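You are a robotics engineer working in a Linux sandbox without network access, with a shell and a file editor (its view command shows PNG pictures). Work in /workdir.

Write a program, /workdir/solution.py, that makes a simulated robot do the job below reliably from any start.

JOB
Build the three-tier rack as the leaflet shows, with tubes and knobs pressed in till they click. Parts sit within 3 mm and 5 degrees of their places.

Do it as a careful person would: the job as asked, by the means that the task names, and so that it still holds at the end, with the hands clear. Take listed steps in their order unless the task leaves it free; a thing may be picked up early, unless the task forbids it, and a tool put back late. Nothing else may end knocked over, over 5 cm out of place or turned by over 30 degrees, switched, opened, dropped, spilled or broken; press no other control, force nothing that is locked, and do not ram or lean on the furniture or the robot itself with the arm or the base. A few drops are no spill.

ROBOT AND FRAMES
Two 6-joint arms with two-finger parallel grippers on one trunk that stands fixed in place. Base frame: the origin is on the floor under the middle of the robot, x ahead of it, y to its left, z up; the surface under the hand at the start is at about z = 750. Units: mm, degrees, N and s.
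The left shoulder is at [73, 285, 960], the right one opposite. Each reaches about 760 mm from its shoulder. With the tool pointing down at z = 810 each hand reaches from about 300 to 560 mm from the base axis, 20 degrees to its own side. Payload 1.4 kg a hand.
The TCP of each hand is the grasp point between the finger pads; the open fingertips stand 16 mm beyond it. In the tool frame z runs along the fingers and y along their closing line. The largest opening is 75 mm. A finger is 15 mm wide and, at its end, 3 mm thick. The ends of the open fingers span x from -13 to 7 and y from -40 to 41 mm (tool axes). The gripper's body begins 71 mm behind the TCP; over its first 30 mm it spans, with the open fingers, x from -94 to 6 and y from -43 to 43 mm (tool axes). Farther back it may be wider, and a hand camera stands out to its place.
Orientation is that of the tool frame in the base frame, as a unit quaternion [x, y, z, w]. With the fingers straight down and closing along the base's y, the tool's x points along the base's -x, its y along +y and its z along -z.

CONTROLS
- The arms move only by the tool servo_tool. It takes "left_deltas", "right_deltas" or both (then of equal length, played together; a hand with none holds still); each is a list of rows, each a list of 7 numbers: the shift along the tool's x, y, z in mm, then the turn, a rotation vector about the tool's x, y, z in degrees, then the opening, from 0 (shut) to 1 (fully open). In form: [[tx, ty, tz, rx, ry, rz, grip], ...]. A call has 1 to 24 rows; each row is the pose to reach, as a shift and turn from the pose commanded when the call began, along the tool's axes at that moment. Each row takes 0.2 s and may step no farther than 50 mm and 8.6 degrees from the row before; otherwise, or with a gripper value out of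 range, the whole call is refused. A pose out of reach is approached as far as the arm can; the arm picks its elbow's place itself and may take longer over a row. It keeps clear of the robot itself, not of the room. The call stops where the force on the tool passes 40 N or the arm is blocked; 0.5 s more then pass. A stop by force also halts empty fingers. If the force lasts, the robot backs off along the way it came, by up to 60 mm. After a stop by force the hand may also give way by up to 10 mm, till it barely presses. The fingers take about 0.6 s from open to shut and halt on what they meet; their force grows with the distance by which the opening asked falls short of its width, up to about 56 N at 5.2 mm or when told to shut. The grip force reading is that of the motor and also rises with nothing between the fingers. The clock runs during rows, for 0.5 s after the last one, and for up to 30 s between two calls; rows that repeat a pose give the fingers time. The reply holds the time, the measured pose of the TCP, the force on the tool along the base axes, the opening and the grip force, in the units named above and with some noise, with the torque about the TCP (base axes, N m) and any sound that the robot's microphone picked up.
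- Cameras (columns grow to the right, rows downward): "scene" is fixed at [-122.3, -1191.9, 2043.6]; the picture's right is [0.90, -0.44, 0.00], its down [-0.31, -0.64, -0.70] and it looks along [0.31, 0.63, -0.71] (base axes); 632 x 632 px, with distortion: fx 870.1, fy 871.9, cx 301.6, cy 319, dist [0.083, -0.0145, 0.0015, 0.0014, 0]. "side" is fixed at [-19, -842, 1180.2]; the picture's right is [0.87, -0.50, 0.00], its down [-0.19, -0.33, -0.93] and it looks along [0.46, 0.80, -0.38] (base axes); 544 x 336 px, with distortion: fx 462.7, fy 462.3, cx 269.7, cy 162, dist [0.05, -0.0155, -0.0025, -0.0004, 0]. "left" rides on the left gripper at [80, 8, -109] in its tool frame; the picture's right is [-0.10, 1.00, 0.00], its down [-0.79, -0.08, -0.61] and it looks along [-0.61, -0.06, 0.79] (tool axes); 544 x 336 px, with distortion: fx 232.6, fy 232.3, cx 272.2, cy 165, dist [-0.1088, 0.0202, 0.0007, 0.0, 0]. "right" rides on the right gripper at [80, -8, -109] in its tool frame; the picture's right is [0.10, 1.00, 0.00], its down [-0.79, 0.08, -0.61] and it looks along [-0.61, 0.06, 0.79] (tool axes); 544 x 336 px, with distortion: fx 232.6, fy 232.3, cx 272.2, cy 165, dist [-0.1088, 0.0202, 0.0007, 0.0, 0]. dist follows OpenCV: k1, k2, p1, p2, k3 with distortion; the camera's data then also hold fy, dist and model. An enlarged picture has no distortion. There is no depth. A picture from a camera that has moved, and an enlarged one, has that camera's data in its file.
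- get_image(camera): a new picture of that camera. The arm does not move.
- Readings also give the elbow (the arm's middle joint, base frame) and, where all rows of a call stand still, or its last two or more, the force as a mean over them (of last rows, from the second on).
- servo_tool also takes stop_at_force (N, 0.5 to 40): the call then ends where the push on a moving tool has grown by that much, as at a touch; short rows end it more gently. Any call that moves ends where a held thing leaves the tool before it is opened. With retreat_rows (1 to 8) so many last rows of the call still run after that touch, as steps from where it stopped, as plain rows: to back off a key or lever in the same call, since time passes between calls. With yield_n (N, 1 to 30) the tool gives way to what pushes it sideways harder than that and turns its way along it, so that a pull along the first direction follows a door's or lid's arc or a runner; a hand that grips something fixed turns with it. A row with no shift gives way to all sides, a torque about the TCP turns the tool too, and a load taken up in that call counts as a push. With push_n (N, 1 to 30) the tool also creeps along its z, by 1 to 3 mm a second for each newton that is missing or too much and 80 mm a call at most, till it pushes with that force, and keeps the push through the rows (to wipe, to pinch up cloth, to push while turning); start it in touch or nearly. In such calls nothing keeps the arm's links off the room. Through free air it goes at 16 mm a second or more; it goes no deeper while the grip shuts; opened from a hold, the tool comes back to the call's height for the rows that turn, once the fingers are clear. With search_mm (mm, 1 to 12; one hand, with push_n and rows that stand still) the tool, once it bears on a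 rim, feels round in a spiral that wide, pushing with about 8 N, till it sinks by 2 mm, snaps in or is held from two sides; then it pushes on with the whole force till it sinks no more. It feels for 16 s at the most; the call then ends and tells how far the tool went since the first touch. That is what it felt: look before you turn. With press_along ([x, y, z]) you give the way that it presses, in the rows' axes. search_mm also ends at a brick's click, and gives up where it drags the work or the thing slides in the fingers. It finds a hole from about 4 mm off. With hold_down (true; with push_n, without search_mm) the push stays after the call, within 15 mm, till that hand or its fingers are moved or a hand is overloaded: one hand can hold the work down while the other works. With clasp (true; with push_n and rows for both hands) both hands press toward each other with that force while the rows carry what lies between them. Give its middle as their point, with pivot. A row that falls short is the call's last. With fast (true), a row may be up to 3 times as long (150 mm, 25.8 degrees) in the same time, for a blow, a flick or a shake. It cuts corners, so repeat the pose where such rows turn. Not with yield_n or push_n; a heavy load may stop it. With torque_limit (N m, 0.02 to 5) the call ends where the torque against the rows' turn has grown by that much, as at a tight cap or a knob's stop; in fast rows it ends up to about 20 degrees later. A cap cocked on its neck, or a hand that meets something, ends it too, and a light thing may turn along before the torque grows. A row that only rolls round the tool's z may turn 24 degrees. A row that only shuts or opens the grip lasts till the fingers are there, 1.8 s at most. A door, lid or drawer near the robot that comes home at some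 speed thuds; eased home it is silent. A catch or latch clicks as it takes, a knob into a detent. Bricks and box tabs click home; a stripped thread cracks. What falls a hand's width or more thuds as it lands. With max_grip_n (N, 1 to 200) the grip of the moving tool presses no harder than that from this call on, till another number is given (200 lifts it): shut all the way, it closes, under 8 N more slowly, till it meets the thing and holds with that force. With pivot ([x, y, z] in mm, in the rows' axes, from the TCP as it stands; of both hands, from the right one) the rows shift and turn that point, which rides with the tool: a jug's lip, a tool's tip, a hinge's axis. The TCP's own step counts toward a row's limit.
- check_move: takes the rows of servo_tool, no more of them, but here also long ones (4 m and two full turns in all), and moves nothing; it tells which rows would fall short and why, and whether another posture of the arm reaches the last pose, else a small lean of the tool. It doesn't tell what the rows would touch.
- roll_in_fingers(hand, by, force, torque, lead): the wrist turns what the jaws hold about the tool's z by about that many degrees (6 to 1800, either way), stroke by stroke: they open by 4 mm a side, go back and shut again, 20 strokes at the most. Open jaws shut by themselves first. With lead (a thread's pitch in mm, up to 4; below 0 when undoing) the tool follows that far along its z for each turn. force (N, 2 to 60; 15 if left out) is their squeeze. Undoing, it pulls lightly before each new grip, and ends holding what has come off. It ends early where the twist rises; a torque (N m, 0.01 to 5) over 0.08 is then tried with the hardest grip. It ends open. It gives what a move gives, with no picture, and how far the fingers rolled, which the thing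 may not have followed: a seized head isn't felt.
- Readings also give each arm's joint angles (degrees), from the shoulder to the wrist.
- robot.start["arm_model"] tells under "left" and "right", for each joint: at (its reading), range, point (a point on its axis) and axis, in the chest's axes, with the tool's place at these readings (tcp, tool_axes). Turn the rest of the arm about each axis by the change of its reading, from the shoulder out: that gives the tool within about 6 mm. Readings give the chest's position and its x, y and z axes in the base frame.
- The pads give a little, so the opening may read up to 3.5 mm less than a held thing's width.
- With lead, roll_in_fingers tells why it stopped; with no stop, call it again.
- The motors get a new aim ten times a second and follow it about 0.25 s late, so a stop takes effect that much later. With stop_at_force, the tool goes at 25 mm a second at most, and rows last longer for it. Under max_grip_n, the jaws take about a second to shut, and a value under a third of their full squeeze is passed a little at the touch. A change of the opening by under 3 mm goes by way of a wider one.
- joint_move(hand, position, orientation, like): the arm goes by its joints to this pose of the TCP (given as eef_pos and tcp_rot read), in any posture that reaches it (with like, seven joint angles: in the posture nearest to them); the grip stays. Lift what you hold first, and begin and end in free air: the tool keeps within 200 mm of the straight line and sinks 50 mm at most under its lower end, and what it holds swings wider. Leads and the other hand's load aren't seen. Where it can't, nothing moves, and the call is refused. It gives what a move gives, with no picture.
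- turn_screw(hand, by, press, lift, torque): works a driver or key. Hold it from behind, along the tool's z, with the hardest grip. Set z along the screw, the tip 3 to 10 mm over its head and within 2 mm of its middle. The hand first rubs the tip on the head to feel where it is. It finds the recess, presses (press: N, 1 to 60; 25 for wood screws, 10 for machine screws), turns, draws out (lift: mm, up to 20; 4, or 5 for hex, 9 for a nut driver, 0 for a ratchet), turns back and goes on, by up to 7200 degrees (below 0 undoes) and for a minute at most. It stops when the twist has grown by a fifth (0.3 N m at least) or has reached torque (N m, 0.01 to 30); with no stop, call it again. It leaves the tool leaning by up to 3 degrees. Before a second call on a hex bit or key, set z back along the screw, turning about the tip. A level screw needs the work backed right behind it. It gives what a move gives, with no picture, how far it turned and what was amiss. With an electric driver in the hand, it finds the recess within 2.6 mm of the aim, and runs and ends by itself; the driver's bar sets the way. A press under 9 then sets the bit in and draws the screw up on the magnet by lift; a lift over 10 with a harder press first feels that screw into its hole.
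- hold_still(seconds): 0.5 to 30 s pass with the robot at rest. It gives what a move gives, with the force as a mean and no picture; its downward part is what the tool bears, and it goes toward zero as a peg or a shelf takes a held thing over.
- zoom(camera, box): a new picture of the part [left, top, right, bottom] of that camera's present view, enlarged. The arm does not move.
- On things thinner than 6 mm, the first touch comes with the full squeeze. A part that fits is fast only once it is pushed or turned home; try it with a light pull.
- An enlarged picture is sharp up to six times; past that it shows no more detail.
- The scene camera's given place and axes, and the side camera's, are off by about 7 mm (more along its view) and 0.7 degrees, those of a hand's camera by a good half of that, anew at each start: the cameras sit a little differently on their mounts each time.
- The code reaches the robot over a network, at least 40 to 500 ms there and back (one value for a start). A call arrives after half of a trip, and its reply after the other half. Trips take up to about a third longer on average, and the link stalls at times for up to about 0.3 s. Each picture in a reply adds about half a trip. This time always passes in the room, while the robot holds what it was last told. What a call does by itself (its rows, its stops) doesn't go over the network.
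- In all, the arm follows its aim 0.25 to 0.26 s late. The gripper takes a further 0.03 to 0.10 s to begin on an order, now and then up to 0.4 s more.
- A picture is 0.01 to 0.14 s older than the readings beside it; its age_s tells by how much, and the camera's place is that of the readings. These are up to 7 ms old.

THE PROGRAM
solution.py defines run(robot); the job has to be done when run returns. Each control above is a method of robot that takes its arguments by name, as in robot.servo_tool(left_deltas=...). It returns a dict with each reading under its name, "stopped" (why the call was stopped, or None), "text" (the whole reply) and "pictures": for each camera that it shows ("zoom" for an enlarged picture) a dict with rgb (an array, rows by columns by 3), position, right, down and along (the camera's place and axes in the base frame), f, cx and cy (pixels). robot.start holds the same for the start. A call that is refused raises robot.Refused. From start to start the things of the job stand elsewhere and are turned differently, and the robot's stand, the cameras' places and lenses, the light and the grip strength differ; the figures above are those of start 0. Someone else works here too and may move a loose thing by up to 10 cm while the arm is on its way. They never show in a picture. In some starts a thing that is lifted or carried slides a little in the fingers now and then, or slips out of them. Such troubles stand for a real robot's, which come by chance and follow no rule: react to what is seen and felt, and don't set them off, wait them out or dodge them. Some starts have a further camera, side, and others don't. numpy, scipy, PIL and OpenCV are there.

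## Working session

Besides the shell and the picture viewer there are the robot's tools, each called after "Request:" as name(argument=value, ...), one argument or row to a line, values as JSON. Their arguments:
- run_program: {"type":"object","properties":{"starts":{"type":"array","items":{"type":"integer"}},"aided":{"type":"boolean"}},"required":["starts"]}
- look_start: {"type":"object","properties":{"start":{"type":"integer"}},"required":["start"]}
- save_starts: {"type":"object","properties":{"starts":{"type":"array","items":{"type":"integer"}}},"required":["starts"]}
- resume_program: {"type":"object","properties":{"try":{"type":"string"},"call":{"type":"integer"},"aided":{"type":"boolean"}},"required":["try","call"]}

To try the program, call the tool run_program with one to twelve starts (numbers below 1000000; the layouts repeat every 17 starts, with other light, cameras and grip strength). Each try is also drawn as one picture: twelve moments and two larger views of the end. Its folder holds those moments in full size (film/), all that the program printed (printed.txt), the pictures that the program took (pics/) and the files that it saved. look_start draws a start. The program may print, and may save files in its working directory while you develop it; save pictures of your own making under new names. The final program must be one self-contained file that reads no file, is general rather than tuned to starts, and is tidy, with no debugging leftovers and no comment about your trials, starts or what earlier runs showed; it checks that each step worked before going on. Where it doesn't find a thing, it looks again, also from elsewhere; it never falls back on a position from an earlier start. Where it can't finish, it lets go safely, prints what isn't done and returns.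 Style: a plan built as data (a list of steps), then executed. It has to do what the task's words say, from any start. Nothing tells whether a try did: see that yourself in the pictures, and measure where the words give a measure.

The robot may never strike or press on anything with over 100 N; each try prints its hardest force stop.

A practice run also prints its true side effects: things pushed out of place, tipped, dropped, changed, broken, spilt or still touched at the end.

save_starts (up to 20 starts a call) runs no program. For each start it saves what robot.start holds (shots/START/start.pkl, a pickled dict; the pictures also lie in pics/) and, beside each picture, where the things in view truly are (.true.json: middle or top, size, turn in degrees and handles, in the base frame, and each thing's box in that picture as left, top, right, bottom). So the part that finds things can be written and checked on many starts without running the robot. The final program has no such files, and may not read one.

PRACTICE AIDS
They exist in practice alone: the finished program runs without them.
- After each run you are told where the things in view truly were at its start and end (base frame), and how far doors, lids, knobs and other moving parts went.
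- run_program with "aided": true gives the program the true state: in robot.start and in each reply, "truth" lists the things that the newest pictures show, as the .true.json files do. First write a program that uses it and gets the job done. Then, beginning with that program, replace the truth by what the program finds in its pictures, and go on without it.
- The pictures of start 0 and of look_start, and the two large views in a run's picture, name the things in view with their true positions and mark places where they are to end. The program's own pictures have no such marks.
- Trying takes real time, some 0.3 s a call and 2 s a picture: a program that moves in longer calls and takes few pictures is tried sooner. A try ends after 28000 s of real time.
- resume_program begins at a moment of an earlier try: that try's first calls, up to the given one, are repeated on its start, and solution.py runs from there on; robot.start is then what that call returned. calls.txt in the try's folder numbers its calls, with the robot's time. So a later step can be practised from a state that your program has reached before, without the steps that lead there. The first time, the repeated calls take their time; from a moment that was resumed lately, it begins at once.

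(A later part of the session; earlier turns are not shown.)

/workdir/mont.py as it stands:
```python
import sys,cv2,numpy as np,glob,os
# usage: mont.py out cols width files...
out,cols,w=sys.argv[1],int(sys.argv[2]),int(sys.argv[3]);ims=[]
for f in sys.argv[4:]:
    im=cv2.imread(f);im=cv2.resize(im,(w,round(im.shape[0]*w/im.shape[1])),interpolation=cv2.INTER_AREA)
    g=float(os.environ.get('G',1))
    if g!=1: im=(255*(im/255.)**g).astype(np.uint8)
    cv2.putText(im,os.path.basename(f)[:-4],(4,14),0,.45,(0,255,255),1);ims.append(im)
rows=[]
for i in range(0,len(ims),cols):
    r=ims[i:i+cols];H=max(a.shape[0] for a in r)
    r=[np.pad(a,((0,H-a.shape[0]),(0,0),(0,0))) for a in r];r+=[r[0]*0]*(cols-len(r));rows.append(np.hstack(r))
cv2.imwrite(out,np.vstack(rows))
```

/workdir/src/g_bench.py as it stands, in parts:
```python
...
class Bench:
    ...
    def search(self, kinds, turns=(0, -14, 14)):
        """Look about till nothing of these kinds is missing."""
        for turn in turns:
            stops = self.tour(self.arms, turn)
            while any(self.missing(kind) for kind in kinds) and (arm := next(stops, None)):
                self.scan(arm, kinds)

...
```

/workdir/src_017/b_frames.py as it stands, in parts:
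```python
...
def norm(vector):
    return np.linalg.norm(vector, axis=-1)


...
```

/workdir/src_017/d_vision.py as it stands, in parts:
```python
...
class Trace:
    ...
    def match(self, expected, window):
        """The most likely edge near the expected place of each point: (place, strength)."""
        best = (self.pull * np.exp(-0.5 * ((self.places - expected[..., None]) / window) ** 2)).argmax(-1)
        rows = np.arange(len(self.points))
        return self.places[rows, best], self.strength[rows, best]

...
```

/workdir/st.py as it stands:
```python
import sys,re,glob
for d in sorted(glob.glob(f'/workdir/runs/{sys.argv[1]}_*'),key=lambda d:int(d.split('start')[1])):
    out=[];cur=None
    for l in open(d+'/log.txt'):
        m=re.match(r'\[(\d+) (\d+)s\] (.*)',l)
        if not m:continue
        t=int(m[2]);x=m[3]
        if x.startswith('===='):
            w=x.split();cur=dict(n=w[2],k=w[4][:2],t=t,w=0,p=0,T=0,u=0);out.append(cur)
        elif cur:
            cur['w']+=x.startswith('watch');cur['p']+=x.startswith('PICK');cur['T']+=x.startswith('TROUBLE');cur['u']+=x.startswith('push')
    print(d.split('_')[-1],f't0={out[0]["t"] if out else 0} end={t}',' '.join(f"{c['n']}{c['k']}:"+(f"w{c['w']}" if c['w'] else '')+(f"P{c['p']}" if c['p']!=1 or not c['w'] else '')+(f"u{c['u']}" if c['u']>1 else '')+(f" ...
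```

View /tmp/w/o.png

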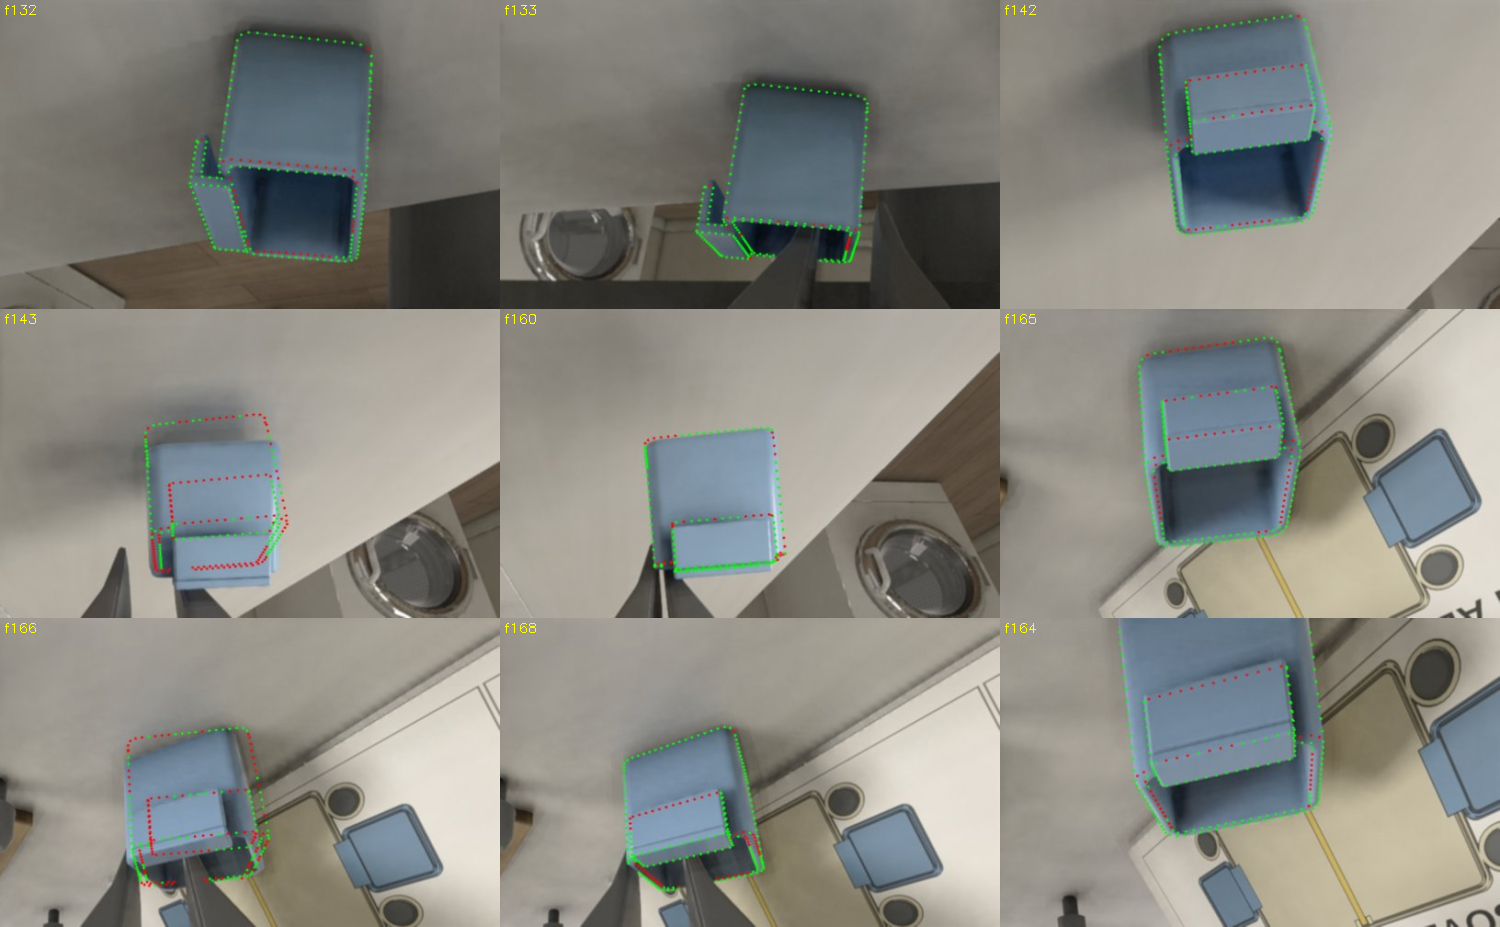

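```bash
cd /workdir; python3 st.py 018; grep -h TROUBLE runs/018_start{24,32,33,19}/log.txt | cut -c1-150
```

```text
start18 t0=128 end=1151 0cu:P1 2gr:P1 3cu:P3 4kn:P1 5di:w6 6tu:w7 7tu:w5 8tu:w5 9tu:w5 10pi:w7 11di:w7 12tu:w4 13tu:w5 14tu:w5 15tu:w4 16cr:w7 17di:P7T7
start19 t0=119 end=1652 1kn:P1 2gr:P1 3cu:P3 5di:w7 6tu:w8 7tu:w5 8tu:w5 9tu:w7P2 10pi:w6 11di:w10 12tu:w7 13tu:w5 14tu:w7 15tu:w5 16cr:w6 17di:w8 18kn:w5 19kn:w6 20kn:w5 21kn:w4 22cu:w19P3T2 23cu:P1T3
start21 t0=128 end=1119 0cu:P1 1kn:P1 2gr:P1 3cu:P1 5di:w5 6tu:w4 7tu:w4 8tu:w4 9tu:w4 10pi:w6 11di:w9 12tu:w4 13tu:w4 14tu:w4 15tu:w4 16cr:w6 17di:w6 18kn:w6 19kn:w5 20kn:w4 21kn:w5 22cu:P3T2
start23 t0=200 end=1156 2gr:P1 3cu:P3T2 4kn:P3 5di:w12 6tu:w5 7tu:w7 8tu:w8 9tu:w7 10pi:w10 11di:w15 12tu:w6 13tu:w6P2 14tu:w6 15tu:P2T7
start24 t0=165 end=1528 0cu:P1 1kn:P2T2 2gr:P1 3cu:P1 5di:w7P2 6tu:w5 7tu:w5P2 8tu:w4 9tu:w6 10pi:w5 11di:w9T1 12tu:w4 13tu:w6 14tu:w5 15tu:w6 16cr:w5 17di:w8P2 18kn:w4 19kn:w6 20kn:P1T1
start25 t0=100 end=1083 0cu:P1 1kn:P1 2gr:P1 3cu:P7 4kn:P1 5di:w163P2T7
start28 t0=110 end=1054 0cu:P2 2gr:P1 3cu:P4 5di:w6 6tu:w5 7tu:w6 8tu:w5 9tu:w5 10pi:w7 11di:w5 12tu:w6 13tu:w5 14tu:w5 15tu:w7 16cr:w5 17di:w7 18kn:w5 19kn:w4 20kn:w4 21kn:w6 22cu:w7 23cu:w6
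start31 t0=111 end=889 0cu:P1 2gr:P1 3cu:P5T3 5di:w139P2T7
start32 t0=156 end=1816 1kn:P1 2gr:P2 3cu:P1 5di:w8T1 6tu:w7 7tu:w5 8tu:w4 9tu:w5 10pi:w6 11di:w5 12tu:w4 13tu:w4 14tu:w4 15tu:w4 16cr:w5 17di:w9 18kn:w4 19kn:w5 20kn:w5 21kn:w5 22cu:w6 23cu:w4P2T3
start33 t0=174 end=1174 2gr:P1 3cu:P2 5di:w9T1 6tu:w4 7tu:w4 8tu:w4 9tu:w5 10pi:w6 11di:w6P2 12tu:w5 13tu:w6 14tu:w4 15tu:w6 16cr:w6 17di:w7 18kn:w5 19kn:w5 20kn:w6 21kn:w7 22cu:w6 23cu:w6
[212 244s] TROUBLE Trouble('the fingers did not close on the knob') clear_site|carry_out|pick
[217 268s] TROUBLE Trouble('the knob is not where it was') clear_site|carry_out|pick|locate
[703 790s] TROUBLE Trouble('the divider and its seat are not both to be seen') fill_seat|carry_out|run|enter|watch
[1026 1182s] TROUBLE Trouble('the knob is not where it was') fill_seat|carry_out|pick|locate
[186 366s] TROUBLE Trouble('the divider and its seat are not both to be seen') fill_seat|carry_out|run|enter|watch
[790 1408s] TROUBLE Trouble('the cup and its seat are not both to be seen') fill_seat|carry_out|run|verify|watch
[797 1427s] TROUBLE Trouble('the cup is not where it was') fill_seat|carry_out|pick|locate
[954 1749s] TROUBLE Trouble('no cup is to be seen') fill_seat|at_hand
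[263 326s] TROUBLE Trouble('the divider and its seat are not both to be seen') fill_seat|carry_out|run|enter|watch
[882 1131s] TROUBLE Trouble('the cup does not sit in its place') fill_seat|carry_out|run|verify
[916 1173s] TROUBLE Trouble('the cup and its seat are not both to be seen') fill_seat|carry_out|run|verify|watch
[958 1229s] TROUBLE Trouble('the cup is not where it was') fill_seat|carry_out|pick|locate
[1115 1477s] TROUBLE Trouble('no cup is to be seen') fill_seat|at_hand
[1193 1598s] TROUBLE Trouble('no cup is to be seen') fill_seat|at_hand
```

```bash
cd /workdir; r(){ awk -F'[][ ]' -v a=$2 -v b=$3 '$2>=a && $2<=b' runs/018_start$1/log.txt | grep -v "travel" | cut -c1-${4:-150}; }; r 24 200 212 | head -14; echo; r 33 245 263 200 | grep -v "r[12] " | tail -22
```

```text
[202 199s] grip right 12 11.9 miss [ 0.3  0.8 -0.4 -0.  -0.1  0.1]
[204 201s]   fit386 r0 0.13s s0.3 cup 0.83[0.84/229] [ 561.6 -180.1  747.7] col 0.93
[204 201s] ======== STEP 1 clear_site knob 2
[204 201s] PICK knob at [360.1 -21.2 762.3] left cost 2.8 pick [358.7 -18.9 780.8] hd -60 lean 21 place [ 347.3  404.   785. ] hd 20 lean 21 TABLE
[206 236s] grip left 36 36.1 miss [ 1.1  1.3  2.1 -0.   0.   0.1]
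[207 236s]   fit387 r0 0.03s s1.2 knob 0.85[0.91/63] [361.8 -21.1 761.5] col 0.97
[209 238s]   fit388 r0 0.06s s2.7 knob 0.09[0.10/67] [368.4 -19.5 762.2] col 0.08
[209 238s]   fit389 r1 0.06s s2.5 knob 0.03[0.03/61] [369.8 -19.5 762. ] col 0.08
[209 238s]   fit390 r0 0.07s s1.7 knob 0.02[0.02/57] [371.8 -18.6 762.9] col 0.08
[209 238s]   fit391 r0 0.07s s4.0 knob 0.14[0.15/47] [388.7 -23.6 765.8] col 0.00
[209 238s]   fit392 r0 0.07s s2.1 knob 0.02[0.03/55] [372.3 -19.5 766.6] col 0.09
[209 238s]   fit393 r1 0.05s s2.6 knob 0.03[0.03/45] [379.7 -24.8 763.2] col 0.14
[209 238s]   fit394 r0 0.06s s3.5 knob 0.12[0.13/50] [383.8 -16.1 767.2] col 0.00
[209 238s]   fit395 r0 0.05s s1.9 knob 0.01[0.01/54] [373.9 -15.3 761.6] col 0.10

[246 304s]   fit395 r0 0.02s s2.3 divider 0.67[0.71/79] [ 335.8 -251.   825. ] col 0.63
[246 304s] picked True open 2.9 inhand [ 0.5 -3.3 -4.  -2.   0.1 -0.6]
[252 316s]   fit396 r0 0.17s s4.1 divider 0.82[0.92/123, 0.70/77] green 0.83[0.87/358, 0.79/450] [ 362.4    3.3  810.1] col 0.89
[252 316s] watch 2 [[ 1.4 -2.9 47.6] [ 0.1 -2.8 51.1]] rot [-2.1  1.4 -0.8] miss [ 2.3  0.   3.1] inhand [ 0.1  1.5 -0.   0.8 -0.3 -0. ] aim [ 0.  0.]
[256 320s]   fit398 r0 0.14s s0.4 divider 0.80[0.92/122, 0.65/77] green 0.83[0.84/406, 0.84/448] [ 360.9    1.2  796.8] col 0.88
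[256 320s] watch 2 [[ 0.3 -0.5 36. ] [ 0.8 -0.5 36.1]] rot [-0.1 -0.   0.3] miss [-0.1 -0.1 -0.3] inhand [ 0.1  1.6 -0.1  0.9 -0.4  0. ] aim [ 0.  0.]
[260 323s]   fit399 r0 0.12s s0.2 divider 0.83[0.96/121, 0.66/77] green 0.84[0.86/402, 0.83/459] [360.   -0.  796.1] col 0.90
[260 323s] watch 2 [[  0.5   1.1  35.5] [  0.4   1.1  35.1]] rot [ 0.2 -0.  -0. ] miss [ 0.7  0.6  0.2] inhand [ 0.1  1.6 -0.1  0.8 -0.4  0.1] aim [ 0.  0.]
[263 326s]   fit400 r0 0.30s s1.6 divider 0.68[0.87/120, 0.43/77] green 0.32[0.34/380, 0.30/426] [ 365.1    6.2  789.8] col 0.88
[263 326s]   fit402 r0 0.42s s2.8 divider 0.68[0.87/117, 0.42/73] green 0.36[0.40/383, 0.33/426] [ 366.1    6.2  788.8] col 0.88
[263 326s]   fit403 r0 0.41s s5.3 divider 0.74[0.88/122, 0.53/69] green 0.43[0.49/391, 0.37/425] [ 365.4    6.1  789.4] col 0.88
[263 326s]   fit404 r0 0.39s s2.8 divider 0.69[0.84/122, 0.47/75] green 0.35[0.41/390, 0.30/425] [ 365.7    6.7  789.4] col 0.88
[263 326s]   fit406 r0 0.43s s3.6 divider 0.68[0.87/119, 0.42/77] green 0.36[0.44/410, 0.28/426] [ 365.9    6.   790.3] col 0.89
[263 326s]   fit407 r0 0.42s s4.4 divider 0.74[0.88/122, 0.55/69] green 0.39[0.43/389, 0.35/424] [ 365.3    6.1  789.1] col 0.88
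[263 326s]   fit409 r0 0.40s s3.7 divider 0.43[0.15/104, 0.88/70] green 0.38[0.44/366, 0.33/416] [ 361.2    3.5  796.5] col 0.89
[263 326s]   fit410 r0 0.39s s2.3 divider 0.35[0.31/116, 0.42/77] green 0.36[0.43/405, 0.30/416] [ 367.8   10.9  798.7] col 0.85
[263 326s] TROUBLE Trouble('the divider and its seat are not both to be seen') fill_seat|carry_out|run|enter|watch
```

```bash
cd /workdir/runs; python3 ../mont.py /tmp/w/a.png 2 544 018_start24/f387.jpg 018_start24/f388.jpg; python3 ../mont.py /tmp/w/b.png 1 1088 018_start33/f399.jpg 018_start33/f403.jpg; python3 -c "
import cv2,numpy as np
cv2.imwrite('/tmp/w/o.png',np.vstack([cv2.imread('/tmp/w/a.png'),cv2.imread('/tmp/w/b.png')]))"; cd ..;  r(){ awk -F'[][ ]' -v a=$2 -v b=$3 '$2>=a && $2<=b' runs/018_start$1/log.txt | grep -v "travel" | cut -c1-${4:-150}; }; r 33 264 275 200 | grep -v "r[12] " | tail -8;  r 24 690 703 200 | grep watch;  r 32 175 186 200 | grep watch
```

```text
[269 337s]   fit411 r0 0.17s s1.4 divider 0.83[0.93/124, 0.71/77] green 0.83[0.87/323, 0.82/437] [ 363.     3.4  821. ] col 0.89
[269 337s] watch 2 [[ 0.2 -2.4 60. ] [ 0.8 -2.4 60.3]] rot [-0.2  0.3  0.4] miss [-1.9 -2.5 -4.4] inhand [ 0.2  1.7  0.2  0.7 -0.3  0. ] aim [ 0.  0.]
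[273 340s]   fit412 r0 0.18s s0.6 divider 0.82[0.93/122, 0.67/77] green 0.84[0.87/385, 0.82/452] [ 362.9    1.   797.4] col 0.89
[273 340s] watch 2 [[-1.4 -0.7 36.5] [-1.1 -0.7 36.7]] rot [-0.1  0.1  0.2] miss [-0.7 -0.4 -0.8] inhand [ 0.1  1.6 -0.   0.9 -0.4  0. ] aim [ 0.  0.]
[692 780s] watch 2 [[ 2.  -1.2 48.6] [ 0.5 -1.2 49.8]] rot [-0.7  0.7 -0.9] miss [ 1.8  0.8  1.9] inhand [-0.1  0.2  1.1 -0.6 -0.4  0.6] aim [ 0.  0.]
[696 784s] watch 2 [[-0.4 -1.6 35.7] [-0.7 -1.6 35.8]] rot [-0.   0.4 -0.2] miss [-1.1 -0.9  0. ] inhand [-0.1  0.1  0.8 -0.6 -0.4  0.6] aim [ 0.  0.]
[700 788s] watch 2 [[-0.4 -0.6 35.8] [-0.2 -0.6 35.9]] rot [-0.1 -0.1  0.1] miss [-0.4 -0.3  0. ] inhand [-0.1  0.1  0.8 -0.6 -0.5  0.5] aim [ 0.  0.]
[703 790s] TROUBLE Trouble('the divider and its seat are not both to be seen') fill_seat|carry_out|run|enter|watch
[175 351s] watch 2 [[-0.6  0.3 55.4] [-0.2  0.3 54.3]] rot [ 0.7  0.7  0.3] miss [ 1.9  0.4  1.5] inhand [ 0.1  0.5 -0.6  0.4 -0.4 -0.1] aim [ 0.  0.]
[179 357s] watch 2 [[ 0.5 -1.7 35.4] [ 0.7 -1.7 35.7]] rot [-0.1 -0.3  0.1] miss [-0.3 -0.9  0.5] inhand [-0.   0.5 -0.8  0.6 -0.4 -0.1] aim [ 0.  0.]
[183 362s] watch 2 [[ 0.2 -0.4 36. ] [ 0.2 -0.4 35.9]] rot [ 0.  -0.1 -0. ] miss [-0.5 -0.5 -0.4] inhand [ 0.   0.4 -0.9  0.6 -0.4 -0.1] aim [ 0.  0.]
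[186 366s] TROUBLE Trouble('the divider and its seat are not both to be seen') fill_seat|carry_out|run|enter|watch
```

View /tmp/w/o.png

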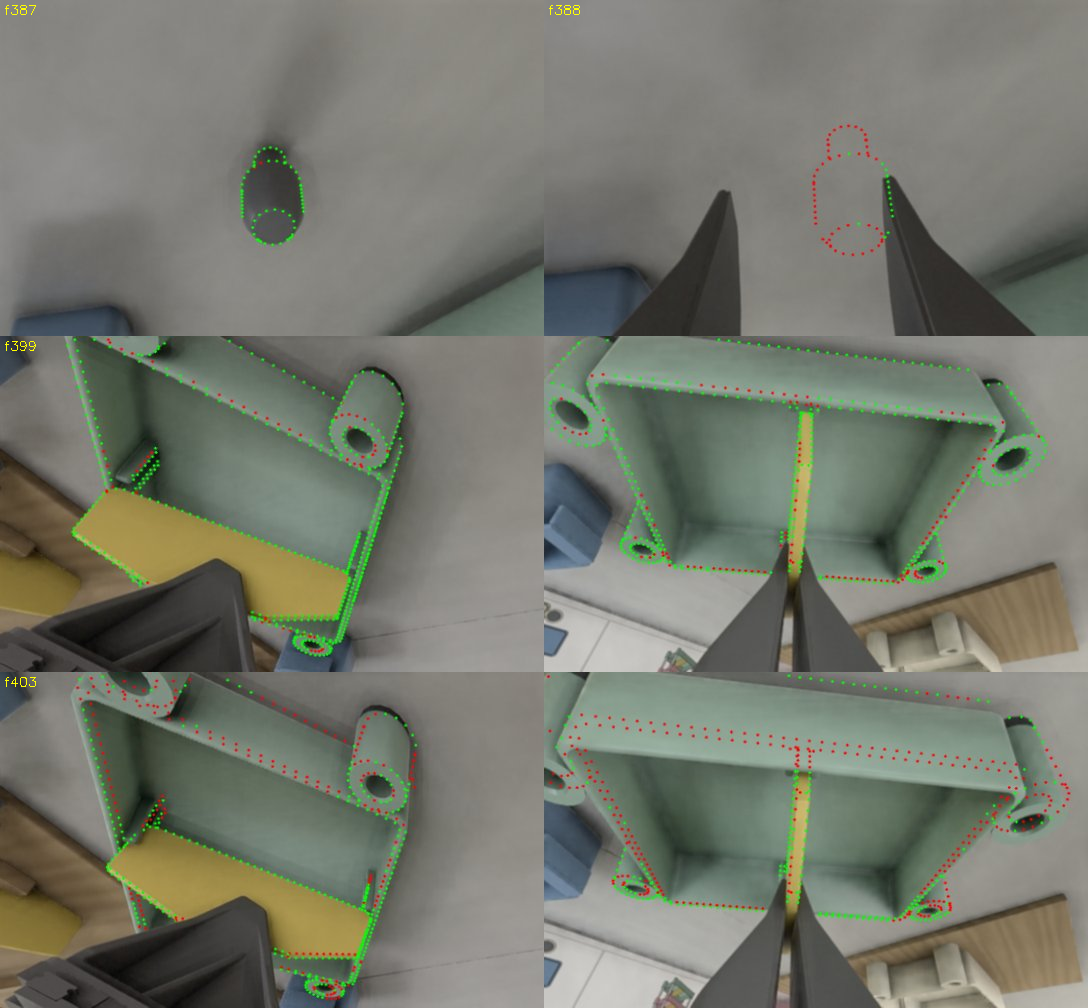

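```bash
cd /workdir; r(){ awk -F'[][ ]' -v a=$2 -v b=$3 '$2>=a && $2<=b' runs/018_start$1/log.txt | grep -v "travel" | cut -c1-${4:-150}; }; grep "part knob" runs/018_start24/log.txt | cut -c1-80; r 24 213 300 | grep "knob 0.[5-9]\|STEP\|PICK" | head; r 24 1010 1200 | grep "knob 0.[5-9]\|STEP\|PICK\|TROU"| head;  ls runs/018_start24 | grep -v "jpg\|state"; ls runs/018_start24/pics | sed -n '140,150p'
```

```text
[184 165s] part knob [ 454.6 -171.7  763.9] yaw -0.0 tilt 0.4 bottom 748.4
[184 165s] part knob [360.1 -21.2 762.3] yaw 0.1 tilt 0.5 bottom 746.7
[184 165s] part knob [ 609.5 -280.6  763.7] yaw -0.0 tilt 1.0 bottom 748.1
[184 165s] part knob [ 592.  -290.2  764.2] yaw 0.4 tilt 2.1 bottom 748.5
[220 272s]   fit420 r0 0.05s s1.7 knob 0.50[0.53/64] [ 367.4   69.6  757.7] col 0.90
[225 276s]   fit431 r0 0.05s s1.1 knob 0.60[0.65/53] [ 198.5   15.8  774.7] col 0.53
[226 276s]   fit433 r0 0.04s s2.2 knob 0.67[0.72/51] [ 197.8   42.1  778.6] col 0.35
[230 276s]   fit442 r0 0.04s s2.4 knob 0.57[0.61/51] [ 197.6   43.6  780.5] col 0.39
[234 281s]   fit447 r0 0.05s s1.0 knob 0.50[0.55/46] [ 372.4   62.2  773.2] col 0.98
[265 306s]   fit508 r0 0.03s s1.8 knob 0.62[0.66/54] [ 373.3   49.2  769. ] col 0.99
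[270 310s]   fit521 r0 0.06s s1.0 knob 0.64[0.68/64] [ 514.7 -163.9  762.7] col 0.95
[280 316s]   fit540 r0 0.05s s1.8 knob 0.51[0.55/47] [ 176.2 -277.   760.3] col 0.73
[298 331s]   fit573 r0 0.05s s1.7 knob 0.60[0.65/50] [ 376.6   77.4  759.5] col 0.86
[1011 1166s]   fit1009 r0 0.20s s0.4 knob 0.73[0.80/20, 0.79/32] cream 0.83[0.84/237, 0.83/156] [  286.8    89.1  1028.8] col 0.90
[1019 1175s]   fit1010 r0 0.21s s1.1 knob 0.91[0.90/52, 0.98/52] cream 0.84[0.87/236, 0.82/136] [  286.4    89.1  1023.1] col 0.93
[1019 1175s] ======== STEP 20 fill_seat knob 2
[1019 1175s] PICK knob at [ 592.  -290.2  764.2] right cost 4.6 pick [ 588.1 -291.4  782.3] hd 21 lean 28 place [ 395.   -64.5 1041.8] hd 31 lean 26 s
[1026 1182s] TROUBLE Trouble('the knob is not where it was') fill_seat|carry_out|pick|locate
[1036 1195s]   fit1052 r0 0.06s s1.9 knob 0.51[0.55/52] [ 191.    37.4  768.1] col 0.51
[1076 1229s]   fit1149 r0 0.05s s2.2 knob 0.51[0.54/66] [ 516.2 -157.6  761.4] col 0.95
[1092 1239s]   fit1193 r0 0.04s s1.5 knob 0.53[0.57/46] [ 194.6 -432.3  762.3] col 0.88
[1102 1252s]   fit1211 r0 0.05s s1.2 knob 0.55[0.59/53] [ 184.4   78.3  775.7] col 0.48
[1103 1252s]   fit1213 r0 0.04s s1.3 knob 0.53[0.57/55] [ 186.4   57.1  778.6] col 0.69
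log.txt
map.png
pics
printed.txt
rec.pkl
solution.py
1006_zoom.png
1007_zoom.json
1007_zoom.png
100_zoom.json
100_zoom.png
1010_zoom.json
1010_zoom.png
1012_zoom.json
1012_zoom.png
1016_zoom.json
1016_zoom.png
```

```bash
cd /workdir/runs/018_start24; G=0.9 python3 ../../mont.py /tmp/w/o.png 3 480 f420.jpg f508.jpg f573.jpg f521.jpg f1011.jpg f1149.jpg f431.jpg f433.jpg f1211.jpg
```

```text
(no output)
```

View /tmp/w/o.png

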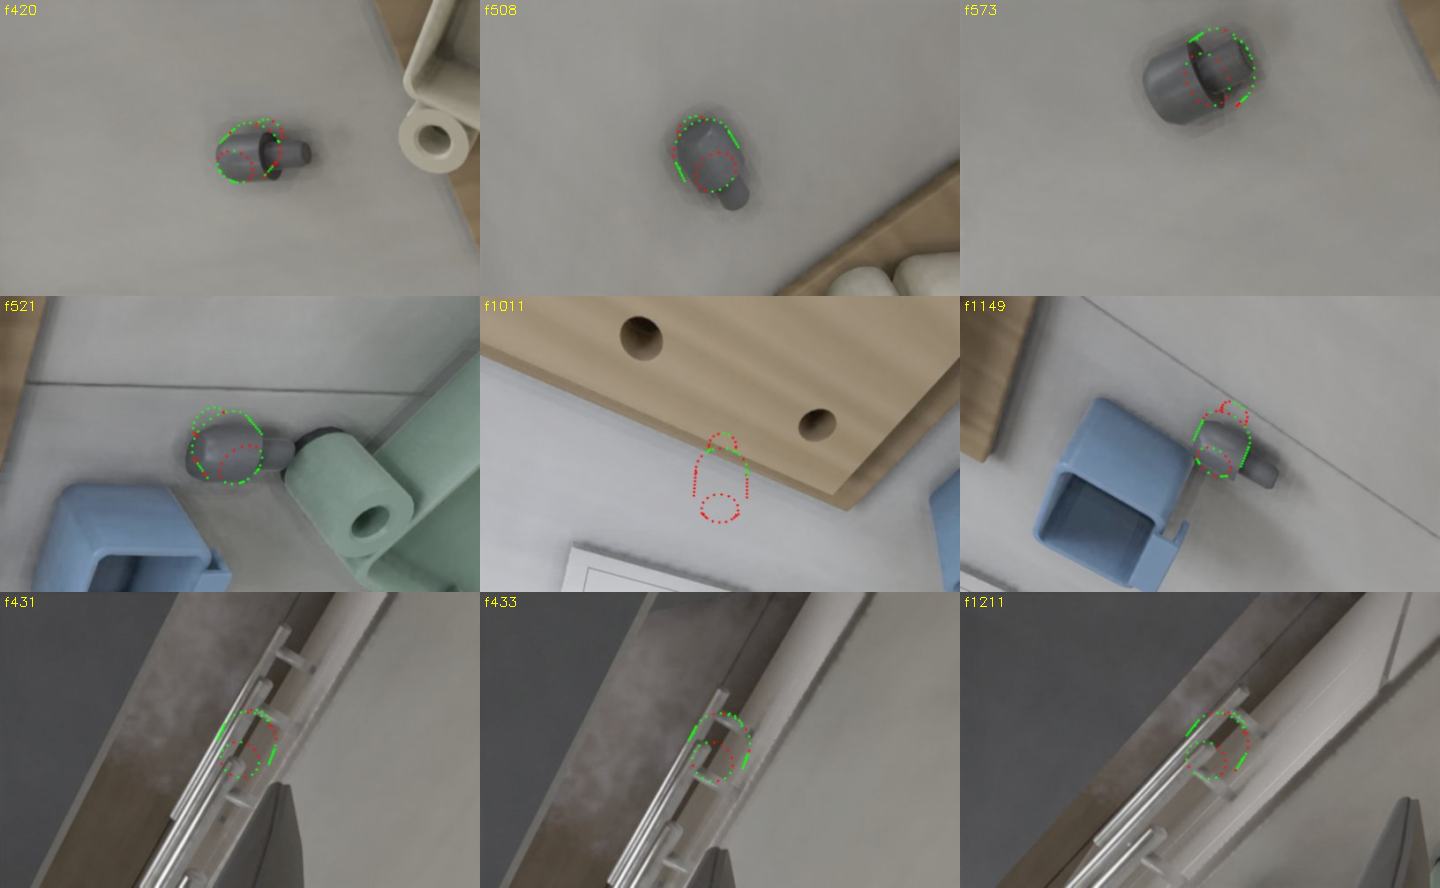

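```bash
cd /workdir/runs/018_start24; ls pics | grep -v zoom | grep png | head -40 | tr '\n' ' '; grep -n "travel" log.txt | sed -n '14,30p' | cut -c1-70
```

```text
000_left.png 000_right.png 000_scene.png 000_side.png 001_left.png 002_right.png 005_left.png 045_right.png 068_right.png 085_right.png 096_right.png 103_right.png 1081_right.png 1086_left.png 1092_left.png 1100_left.png 1104_left.png 110_right.png 1112_left.png 1120_left.png 1126_right.png 1130_right.png 1134_right.png 1137_right.png 1141_right.png 1145_right.png 1156_left.png 1160_left.png 1167_left.png 1175_left.png 1182_left.png 1194_left.png 1197_right.png 1202_right.png 1208_right.png 120_left.png 1214_right.png 1223_right.png 1226_right.png 1235_left.png 41:[33 46s] travel right [ 292.8 -363.4 1002. ] hd -15 lean 25 miss [-
42:[34 49s] travel left [388.5 -51.3 943.9] hd 15 lean 29 miss [ 1.1 -
45:[36 52s] travel right [ 315.4 -263.6  983.3] hd 8 lean 5 miss [ 1.4
69:[55 65s] travel left [  292.9   361.7  1001.4] hd 15 lean 25 miss [
70:[56 67s] travel right [ 206.8 -110.7  984.1] hd 52 lean 4 miss [ 0.
85:[72 76s] travel right [395.5 -53.9 983. ] hd 36 lean 8 miss [ 3.6 -
93:[81 84s] travel right [ 478.8 -329.7  982.9] hd -4 lean 12 miss [-0
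99:[88 89s] travel right [ 334.6 -501.   986.5] hd -36 lean 2 miss [-0
104:[94 93s] travel right [ 207.2 -403.2  985.5] hd -35 lean 8 miss [-
111:[102 98s] travel right [ 291.1 -361.5 1001.8] hd -14 lean 25 miss 
112:[103 100s] travel left [ 317.   265.   983.6] hd -8 lean 5 miss [ 
116:[108 105s] travel left [ 207.5  111.   983. ] hd -52 lean 4 miss [
122:[115 109s] travel left [ 398.5   55.2  982.8] hd -36 lean 8 miss [
123:[117 112s] travel left [ 480.   330.7  982.6] hd 4 lean 11 miss [-
129:[124 117s] travel left [ 335.6  500.4  983.5] hd 35 lean 1 miss [ 
136:[132 121s] travel left [ 206.8  404.4  984.7] hd 35 lean 8 miss [ 
139:[136 125s] travel left [  292.4   361.3  1001.5] hd 14 lean 25 mis
```

```bash
cd /workdir/runs/018_start24; python3 - <<'E'
import cv2,numpy as np
a=cv2.imread('pics/000_side.png');b=cv2.imread('pics/000_right.png');c=cv2.imread('pics/096_right.png');d=cv2.imread('pics/085_right.png')
im=np.vstack([np.hstack([a,b]),np.hstack([c,d])]);cv2.imwrite('/tmp/w/o.png',cv2.resize(im,None,fx=1.35,fy=1.35,interpolation=cv2.INTER_CUBIC))
E
```

```text
(no output)
```

View /tmp/w/o.png

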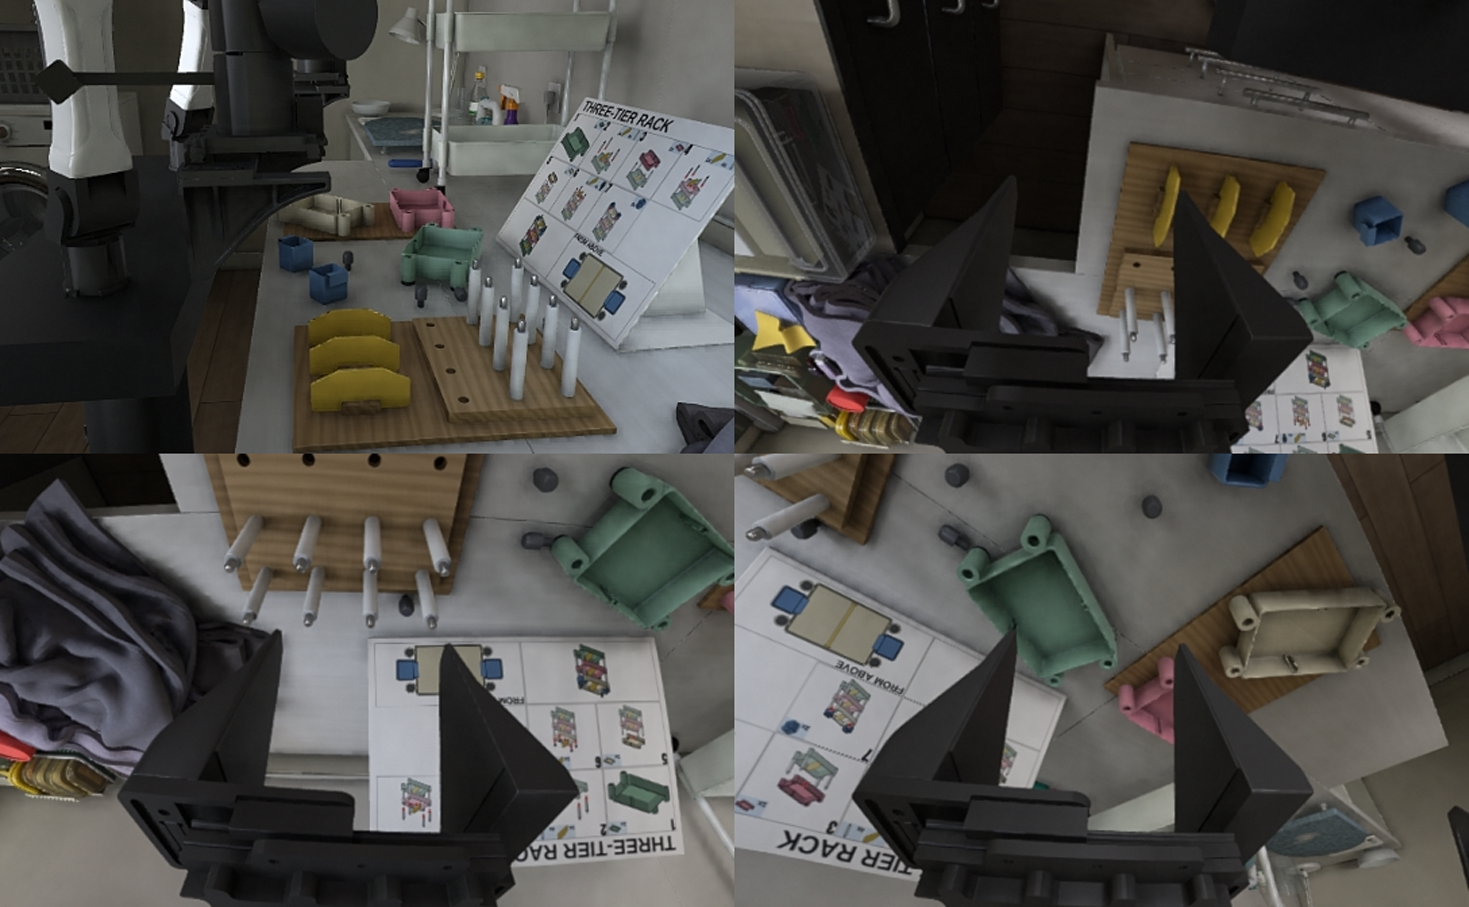

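```bash
cd /workdir; for s in 19 32 33; do echo "-- $s"; sed -n '/STEP 22/,$p' runs/018_start$s/log.txt | grep "watch\|PICK\|TROU" | sed 's/inhand.*aim/aim/; s/  */ /g; s/\[ /[/g' | cut -c1-150 | head -$([ $s = 19 ] && echo 14 || echo 13); done
```

```text
-- 19
[843 1089s] PICK cup at [501.9 7.9 778.2] right cost 6.4 pick [515.9 -10.6 796.7] hd 49 lean 37 place [428.8 11.5 1020. ] hd 61 lean 37 seat
[859 1111s] watch 2 [[-43.7 -0.2 33.3] [-43.6 -0.2 33. ]] rot [0.6 -0.4 0.2] miss [0.1 -1.4 4.8] aim [0. 0.]
[863 1114s] watch 2 [[-24.1 -1.7 13.8] [-24.1 -1.7 13.8]] rot [0.1 0. 0.1] miss [-1.1 -1.7 2.3] aim [0. 0.]
[867 1117s] watch 2 [[-25.1 -0.9 14.1] [-24.8 -0.9 14. ]] rot [0.2 -0.7 0.5] miss [-1.4 -0.5 2.1] aim [0. 0.]
[871 1120s] watch 2 [[-23.5 0.3 18.3] [-23.7 0.3 18.5]] rot [-0.4 0.3 -0.3] miss [0.6 0.3 -1.8] aim [0. 0.]
[874 1124s] watch 2 [[0.2 -0.8 5. ] [0.2 -0.8 4.9]] rot [0.1 0.2 0. ] miss [-1.5 -0.6 0. ] aim [0. 0.]
[877 1126s] watch 2 [[0.9 -2. 1.1] [0.9 -2. 1.3]] rot [-0.4 0. -0. ] miss [-2.2 -0.2 -3. ] aim [0. 0.]
[882 1131s] watch 2 [[0. -2.5 0.5] [0. -2.5 0.3]] rot [0.4 -2. -0. ] miss [-1.2 1.5 0.5] aim [0. 0.]
[882 1131s] TROUBLE Trouble('the cup does not sit in its place') fill_seat|carry_out|run|verify
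[882 1131s] PICK cup at [533.9 254. 774.5] left cost 6.8 pick [514.4 232.6 793.5] hd -2 lean 30 place [223.9 105.9 1020.8] hd -29 lean 31 seat
[897 1155s] watch 2 [[-43.4 -2.7 34.5] [-43.2 -2.7 34. ]] rot [0.8 1.1 0.3] miss [1.2 1. 2.9] aim [0. 0.]
[901 1159s] watch 2 [[-25.7 -0.8 18.6] [-26. -0.8 19. ]] rot [-0.8 -0.7 -0.6] miss [1.7 0.4 -2.7] aim [0. 0.]
[905 1162s] watch 2 [[-23.8 -0.5 16.4] [-24. -0.5 16.6]] rot [-0.3 -0.2 -0.3] miss [-0.1 0.1 -0.3] aim [0. 0.]
[908 1166s] watch 2 [[-6.4 -0.4 4.3] [-6.5 -0.4 4.2]] rot [0. 0.4 -0.2] miss [4.3 -3.6 1.2] aim [0. 0.]
-- 32
[729 1299s] PICK cup at [243.1 -87.2 772.1] right cost 1.4 pick [261.2 -101.4 791.4] hd 61 lean 26 place [437.7 -81.3 1020.7] hd 45 lean 26 seat
[743 1327s] watch 2 [[-44.5 -1.1 39.6] [-44. -1.1 39.5]] rot [0.1 0.1 0.8] miss [-0.4 -0.9 -0.7] aim [0. 0.]
[747 1332s] watch 2 [[-22.8 -0.9 15. ] [-22.7 -0.9 14.7]] rot [0.5 -0.3 0.2] miss [-0.4 -1.3 0.9] aim [0. 0.]
[751 1337s] watch 2 [[-23.5 -0.7 15.1] [-23.4 -0.7 15. ]] rot [0.1 -0.3 0.2] miss [-0.2 -1.1 1. ] aim [0. 0.]
[754 1347s] watch 2 [[0.4 -0.7 6.7] [0.4 -0.7 6.9]] rot [-0.4 0.3 -0.1] miss [-0.7 0. -1.8] aim [0. 0.]
[757 1351s] watch 2 [[0.5 -1.3 0.5] [0.3 -1.3 0.7]] rot [-0.3 0.2 -0.2] miss [-1.3 0.4 -2.9] aim [0. 0.]
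[762 1359s] watch 2 [[-0.2 -1.1 0.3] [-0.2 -1.1 -0. ]] rot [0.6 -2.1 -0. ] miss [-0.6 0.3 1.3] aim [0. 0.]
[762 1359s] PICK cup at [260.1 263.4 777.4] left cost 8.5 pick [270.9 236.7 796.6] hd 63 lean 31 place [265.1 64.4 1020.4] hd -45 lean 31 seat
[775 1386s] watch 2 [[-46.7 -0.6 37.2] [-46.5 -0.6 36.7]] rot [0.9 0.8 0.4] miss [2.2 -1.2 -1.1] aim [0. 0.]
[779 1392s] watch 2 [[-24.3 -0.4 18.4] [-24.6 -0.4 18.7]] rot [-0.6 -0.5 -0.4] miss [0.6 -0.1 -1.9] aim [0. 0.]
[782 1398s] watch 2 [[-6.7 -1.2 4.4] [-6.7 -1.2 4.4]] rot [0. 1.2 0. ] miss [4.3 -3.3 0.8] aim [0. 0.]
[785 1401s] watch 2 [[-7. -1.3 -6.1] [-6.9 -1.3 -6.1]] rot [-0.1 1.5 0. ] miss [5.4 -3.7 3.3] aim [0. 0.]
[790 1408s] TROUBLE Trouble('the cup and its seat are not both to be seen') fill_seat|carry_out|run|verify|watch
-- 33
[853 1077s] PICK cup at [496.8 -72.4 774.2] right cost 3.2 pick [514.4 -87.3 793.3] hd 60 lean 31 place [439.6 -84.6 1019.5] hd 44 lean 31 seat
[866 1096s] watch 2 [[-46. 2.7 35.3] [-46. 2.7 35. ]] rot [0.5 -0.4 0.1] miss [1.3 1.8 1.8] aim [0. 0.]
[870 1100s] watch 2 [[-23.3 1.9 15.3] [-23.5 1.9 15.2]] rot [0.1 -0.3 -0.3] miss [2.2 -0.2 0.9] aim [0. 0.]
[874 1103s] watch 2 [[-24.3 -0.8 16.4] [-24.4 -0.8 16.4]] rot [-0. -0. -0.1] miss [-0.6 -0.5 -0.2] aim [0. 0.]
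[877 1107s] watch 2 [[0.8 0.7 4.6] [0.7 0.7 4.5]] rot [0.2 0.3 -0.1] miss [0.1 0.6 0.7] aim [0. 0.]
[880 1110s] watch 2 [[0.9 -0.4 0.5] [0.9 -0.4 0.7]] rot [-0.4 0.3 -0. ] miss [-1. 1.3 -2.6] aim [0. 0.]
[885 1115s] watch 2 [[-0.2 -0.6 0.4] [-0.1 -0.6 0.1]] rot [0.5 -2.2 0.2] miss [1.3 0.8 3.1] aim [0. 0.]
[885 1115s] PICK cup at [263.6 -76. 773.5] right cost 3.6 pick [241.9 -68.1 792.7] hd 61 lean 26 place [278.1 79.7 1020.1] hd 44 lean 26 seat
[903 1148s] watch 2 [[-45. -2. 31.6] [-44.7 -2. 31.9]] rot [-0.5 0.3 0.4] miss [0.1 0.5 3.6] aim [0. 0.]
[907 1152s] watch 2 [[-23.1 -0.9 14.8] [-23.1 -0.9 15. ]] rot [-0.2 -0.4 0.1] miss [2.2 -0.3 1. ] aim [0. 0.]
[911 1155s] watch 2 [[-24.6 -0.5 14.8] [-24.7 -0.5 14.9]] rot [-0.2 0.1 -0. ] miss [0.6 -0.2 1.2] aim [0. 0.]
[914 1160s] watch 2 [[0.6 -0.6 5.8] [0.5 -0.6 5.5]] rot [0.6 0.2 -0.1] miss [0.8 0.4 -0.2] aim [0. 0.]
[917 1162s] watch 2 [[0.5 -0.1 0.6] [0.4 -0.1 0.3]] rot [0.5 0.2 -0.1] miss [0.7 -0.2 -2.8] aim [0. 0.]
```

```bash
cd /workdir; cat > pk.py <<'E'
import sys,re,glob,collections,numpy as np
Q=collections.defaultdict(list)
for d in sorted(sum((glob.glob(f'/workdir/runs/{a}_*') for a in sys.argv[1:]),[])):
    st=None
    for l in open(d+'/log.txt'):
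        m=re.match(r'\[(\d+) (\d+)s\] +(.*)',l)
        if not m:continue
        c,x=int(m[1]),m[3]
        if x.startswith('PICK'):st=dict(k=x.split()[1],c={},shut=None)
        elif st is None:continue
        elif x.startswith('fit'):st['c'][c]=max(st['c'].get(c,0),float(re.search(r' (\d\.\d\d)\[',x)[1]))
        elif x.startswith('grip') and x.split()[2]=='0':st['miss']=np.linalg.norm([float(v) for v in re.findall(r'-?\d+\.\d*',x.split('miss')[1])[:3]])
        elif x.startswith('picked True'):
            v=list(st['c'].values());Q[st['k'].replace('pink','green').replace('cream','green')].append((v[0],v[-2],v[-1],st['miss']));st=None
np.set_printoptions(precision=2,linewidth=200)
for k,v in Q.items():
    v=np.array(v);print(k,len(v),*[f'{n} {np.sort(v[:,i])[:5]} med {np.median(v[:,i]):.2f}' for i,n in enumerate(('hover','low','held'))],'miss',np.sort(v[:,3])[-4:])
E
python3 pk.py 017 018
```

```text
cup 37 hover [0.61 0.73 0.74 0.77 0.78] med 0.84 low [0.35 0.42 0.42 0.47 0.63] med 0.81 held [0.53 0.64 0.67 0.68 0.77] med 0.81 miss [ 4.48  7.54 10.95 13.83]
green 43 hover [0.64 0.66 0.66 0.69 0.7 ] med 0.76 low [0.59 0.61 0.65 0.65 0.66] med 0.75 held [0.62 0.64 0.66 0.67 0.69] med 0.77 miss [2.75 2.92 3.06 3.11]
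divider 43 hover [0.62 0.67 0.71 0.71 0.72] med 0.78 low [0.46 0.51 0.53 0.53 0.56] med 0.66 held [0.64 0.65 0.65 0.65 0.65] med 0.74 miss [3.88 5.06 5.24 5.27]
tube 111 hover [0.7  0.71 0.73 0.73 0.74] med 0.85 low [0.66 0.69 0.7  0.7  0.71] med 0.79 held [0.68 0.7  0.71 0.72 0.73] med 0.81 miss [3.65 4.12 5.19 5.52]
knob 44 hover [0.78 0.79 0.79 0.8  0.82] med 0.86 low [0.75 0.76 0.78 0.8  0.82] med 0.85 held [0.7  0.72 0.73 0.74 0.74] med 0.81 miss [3.96 4.33 4.47 6.26]
```

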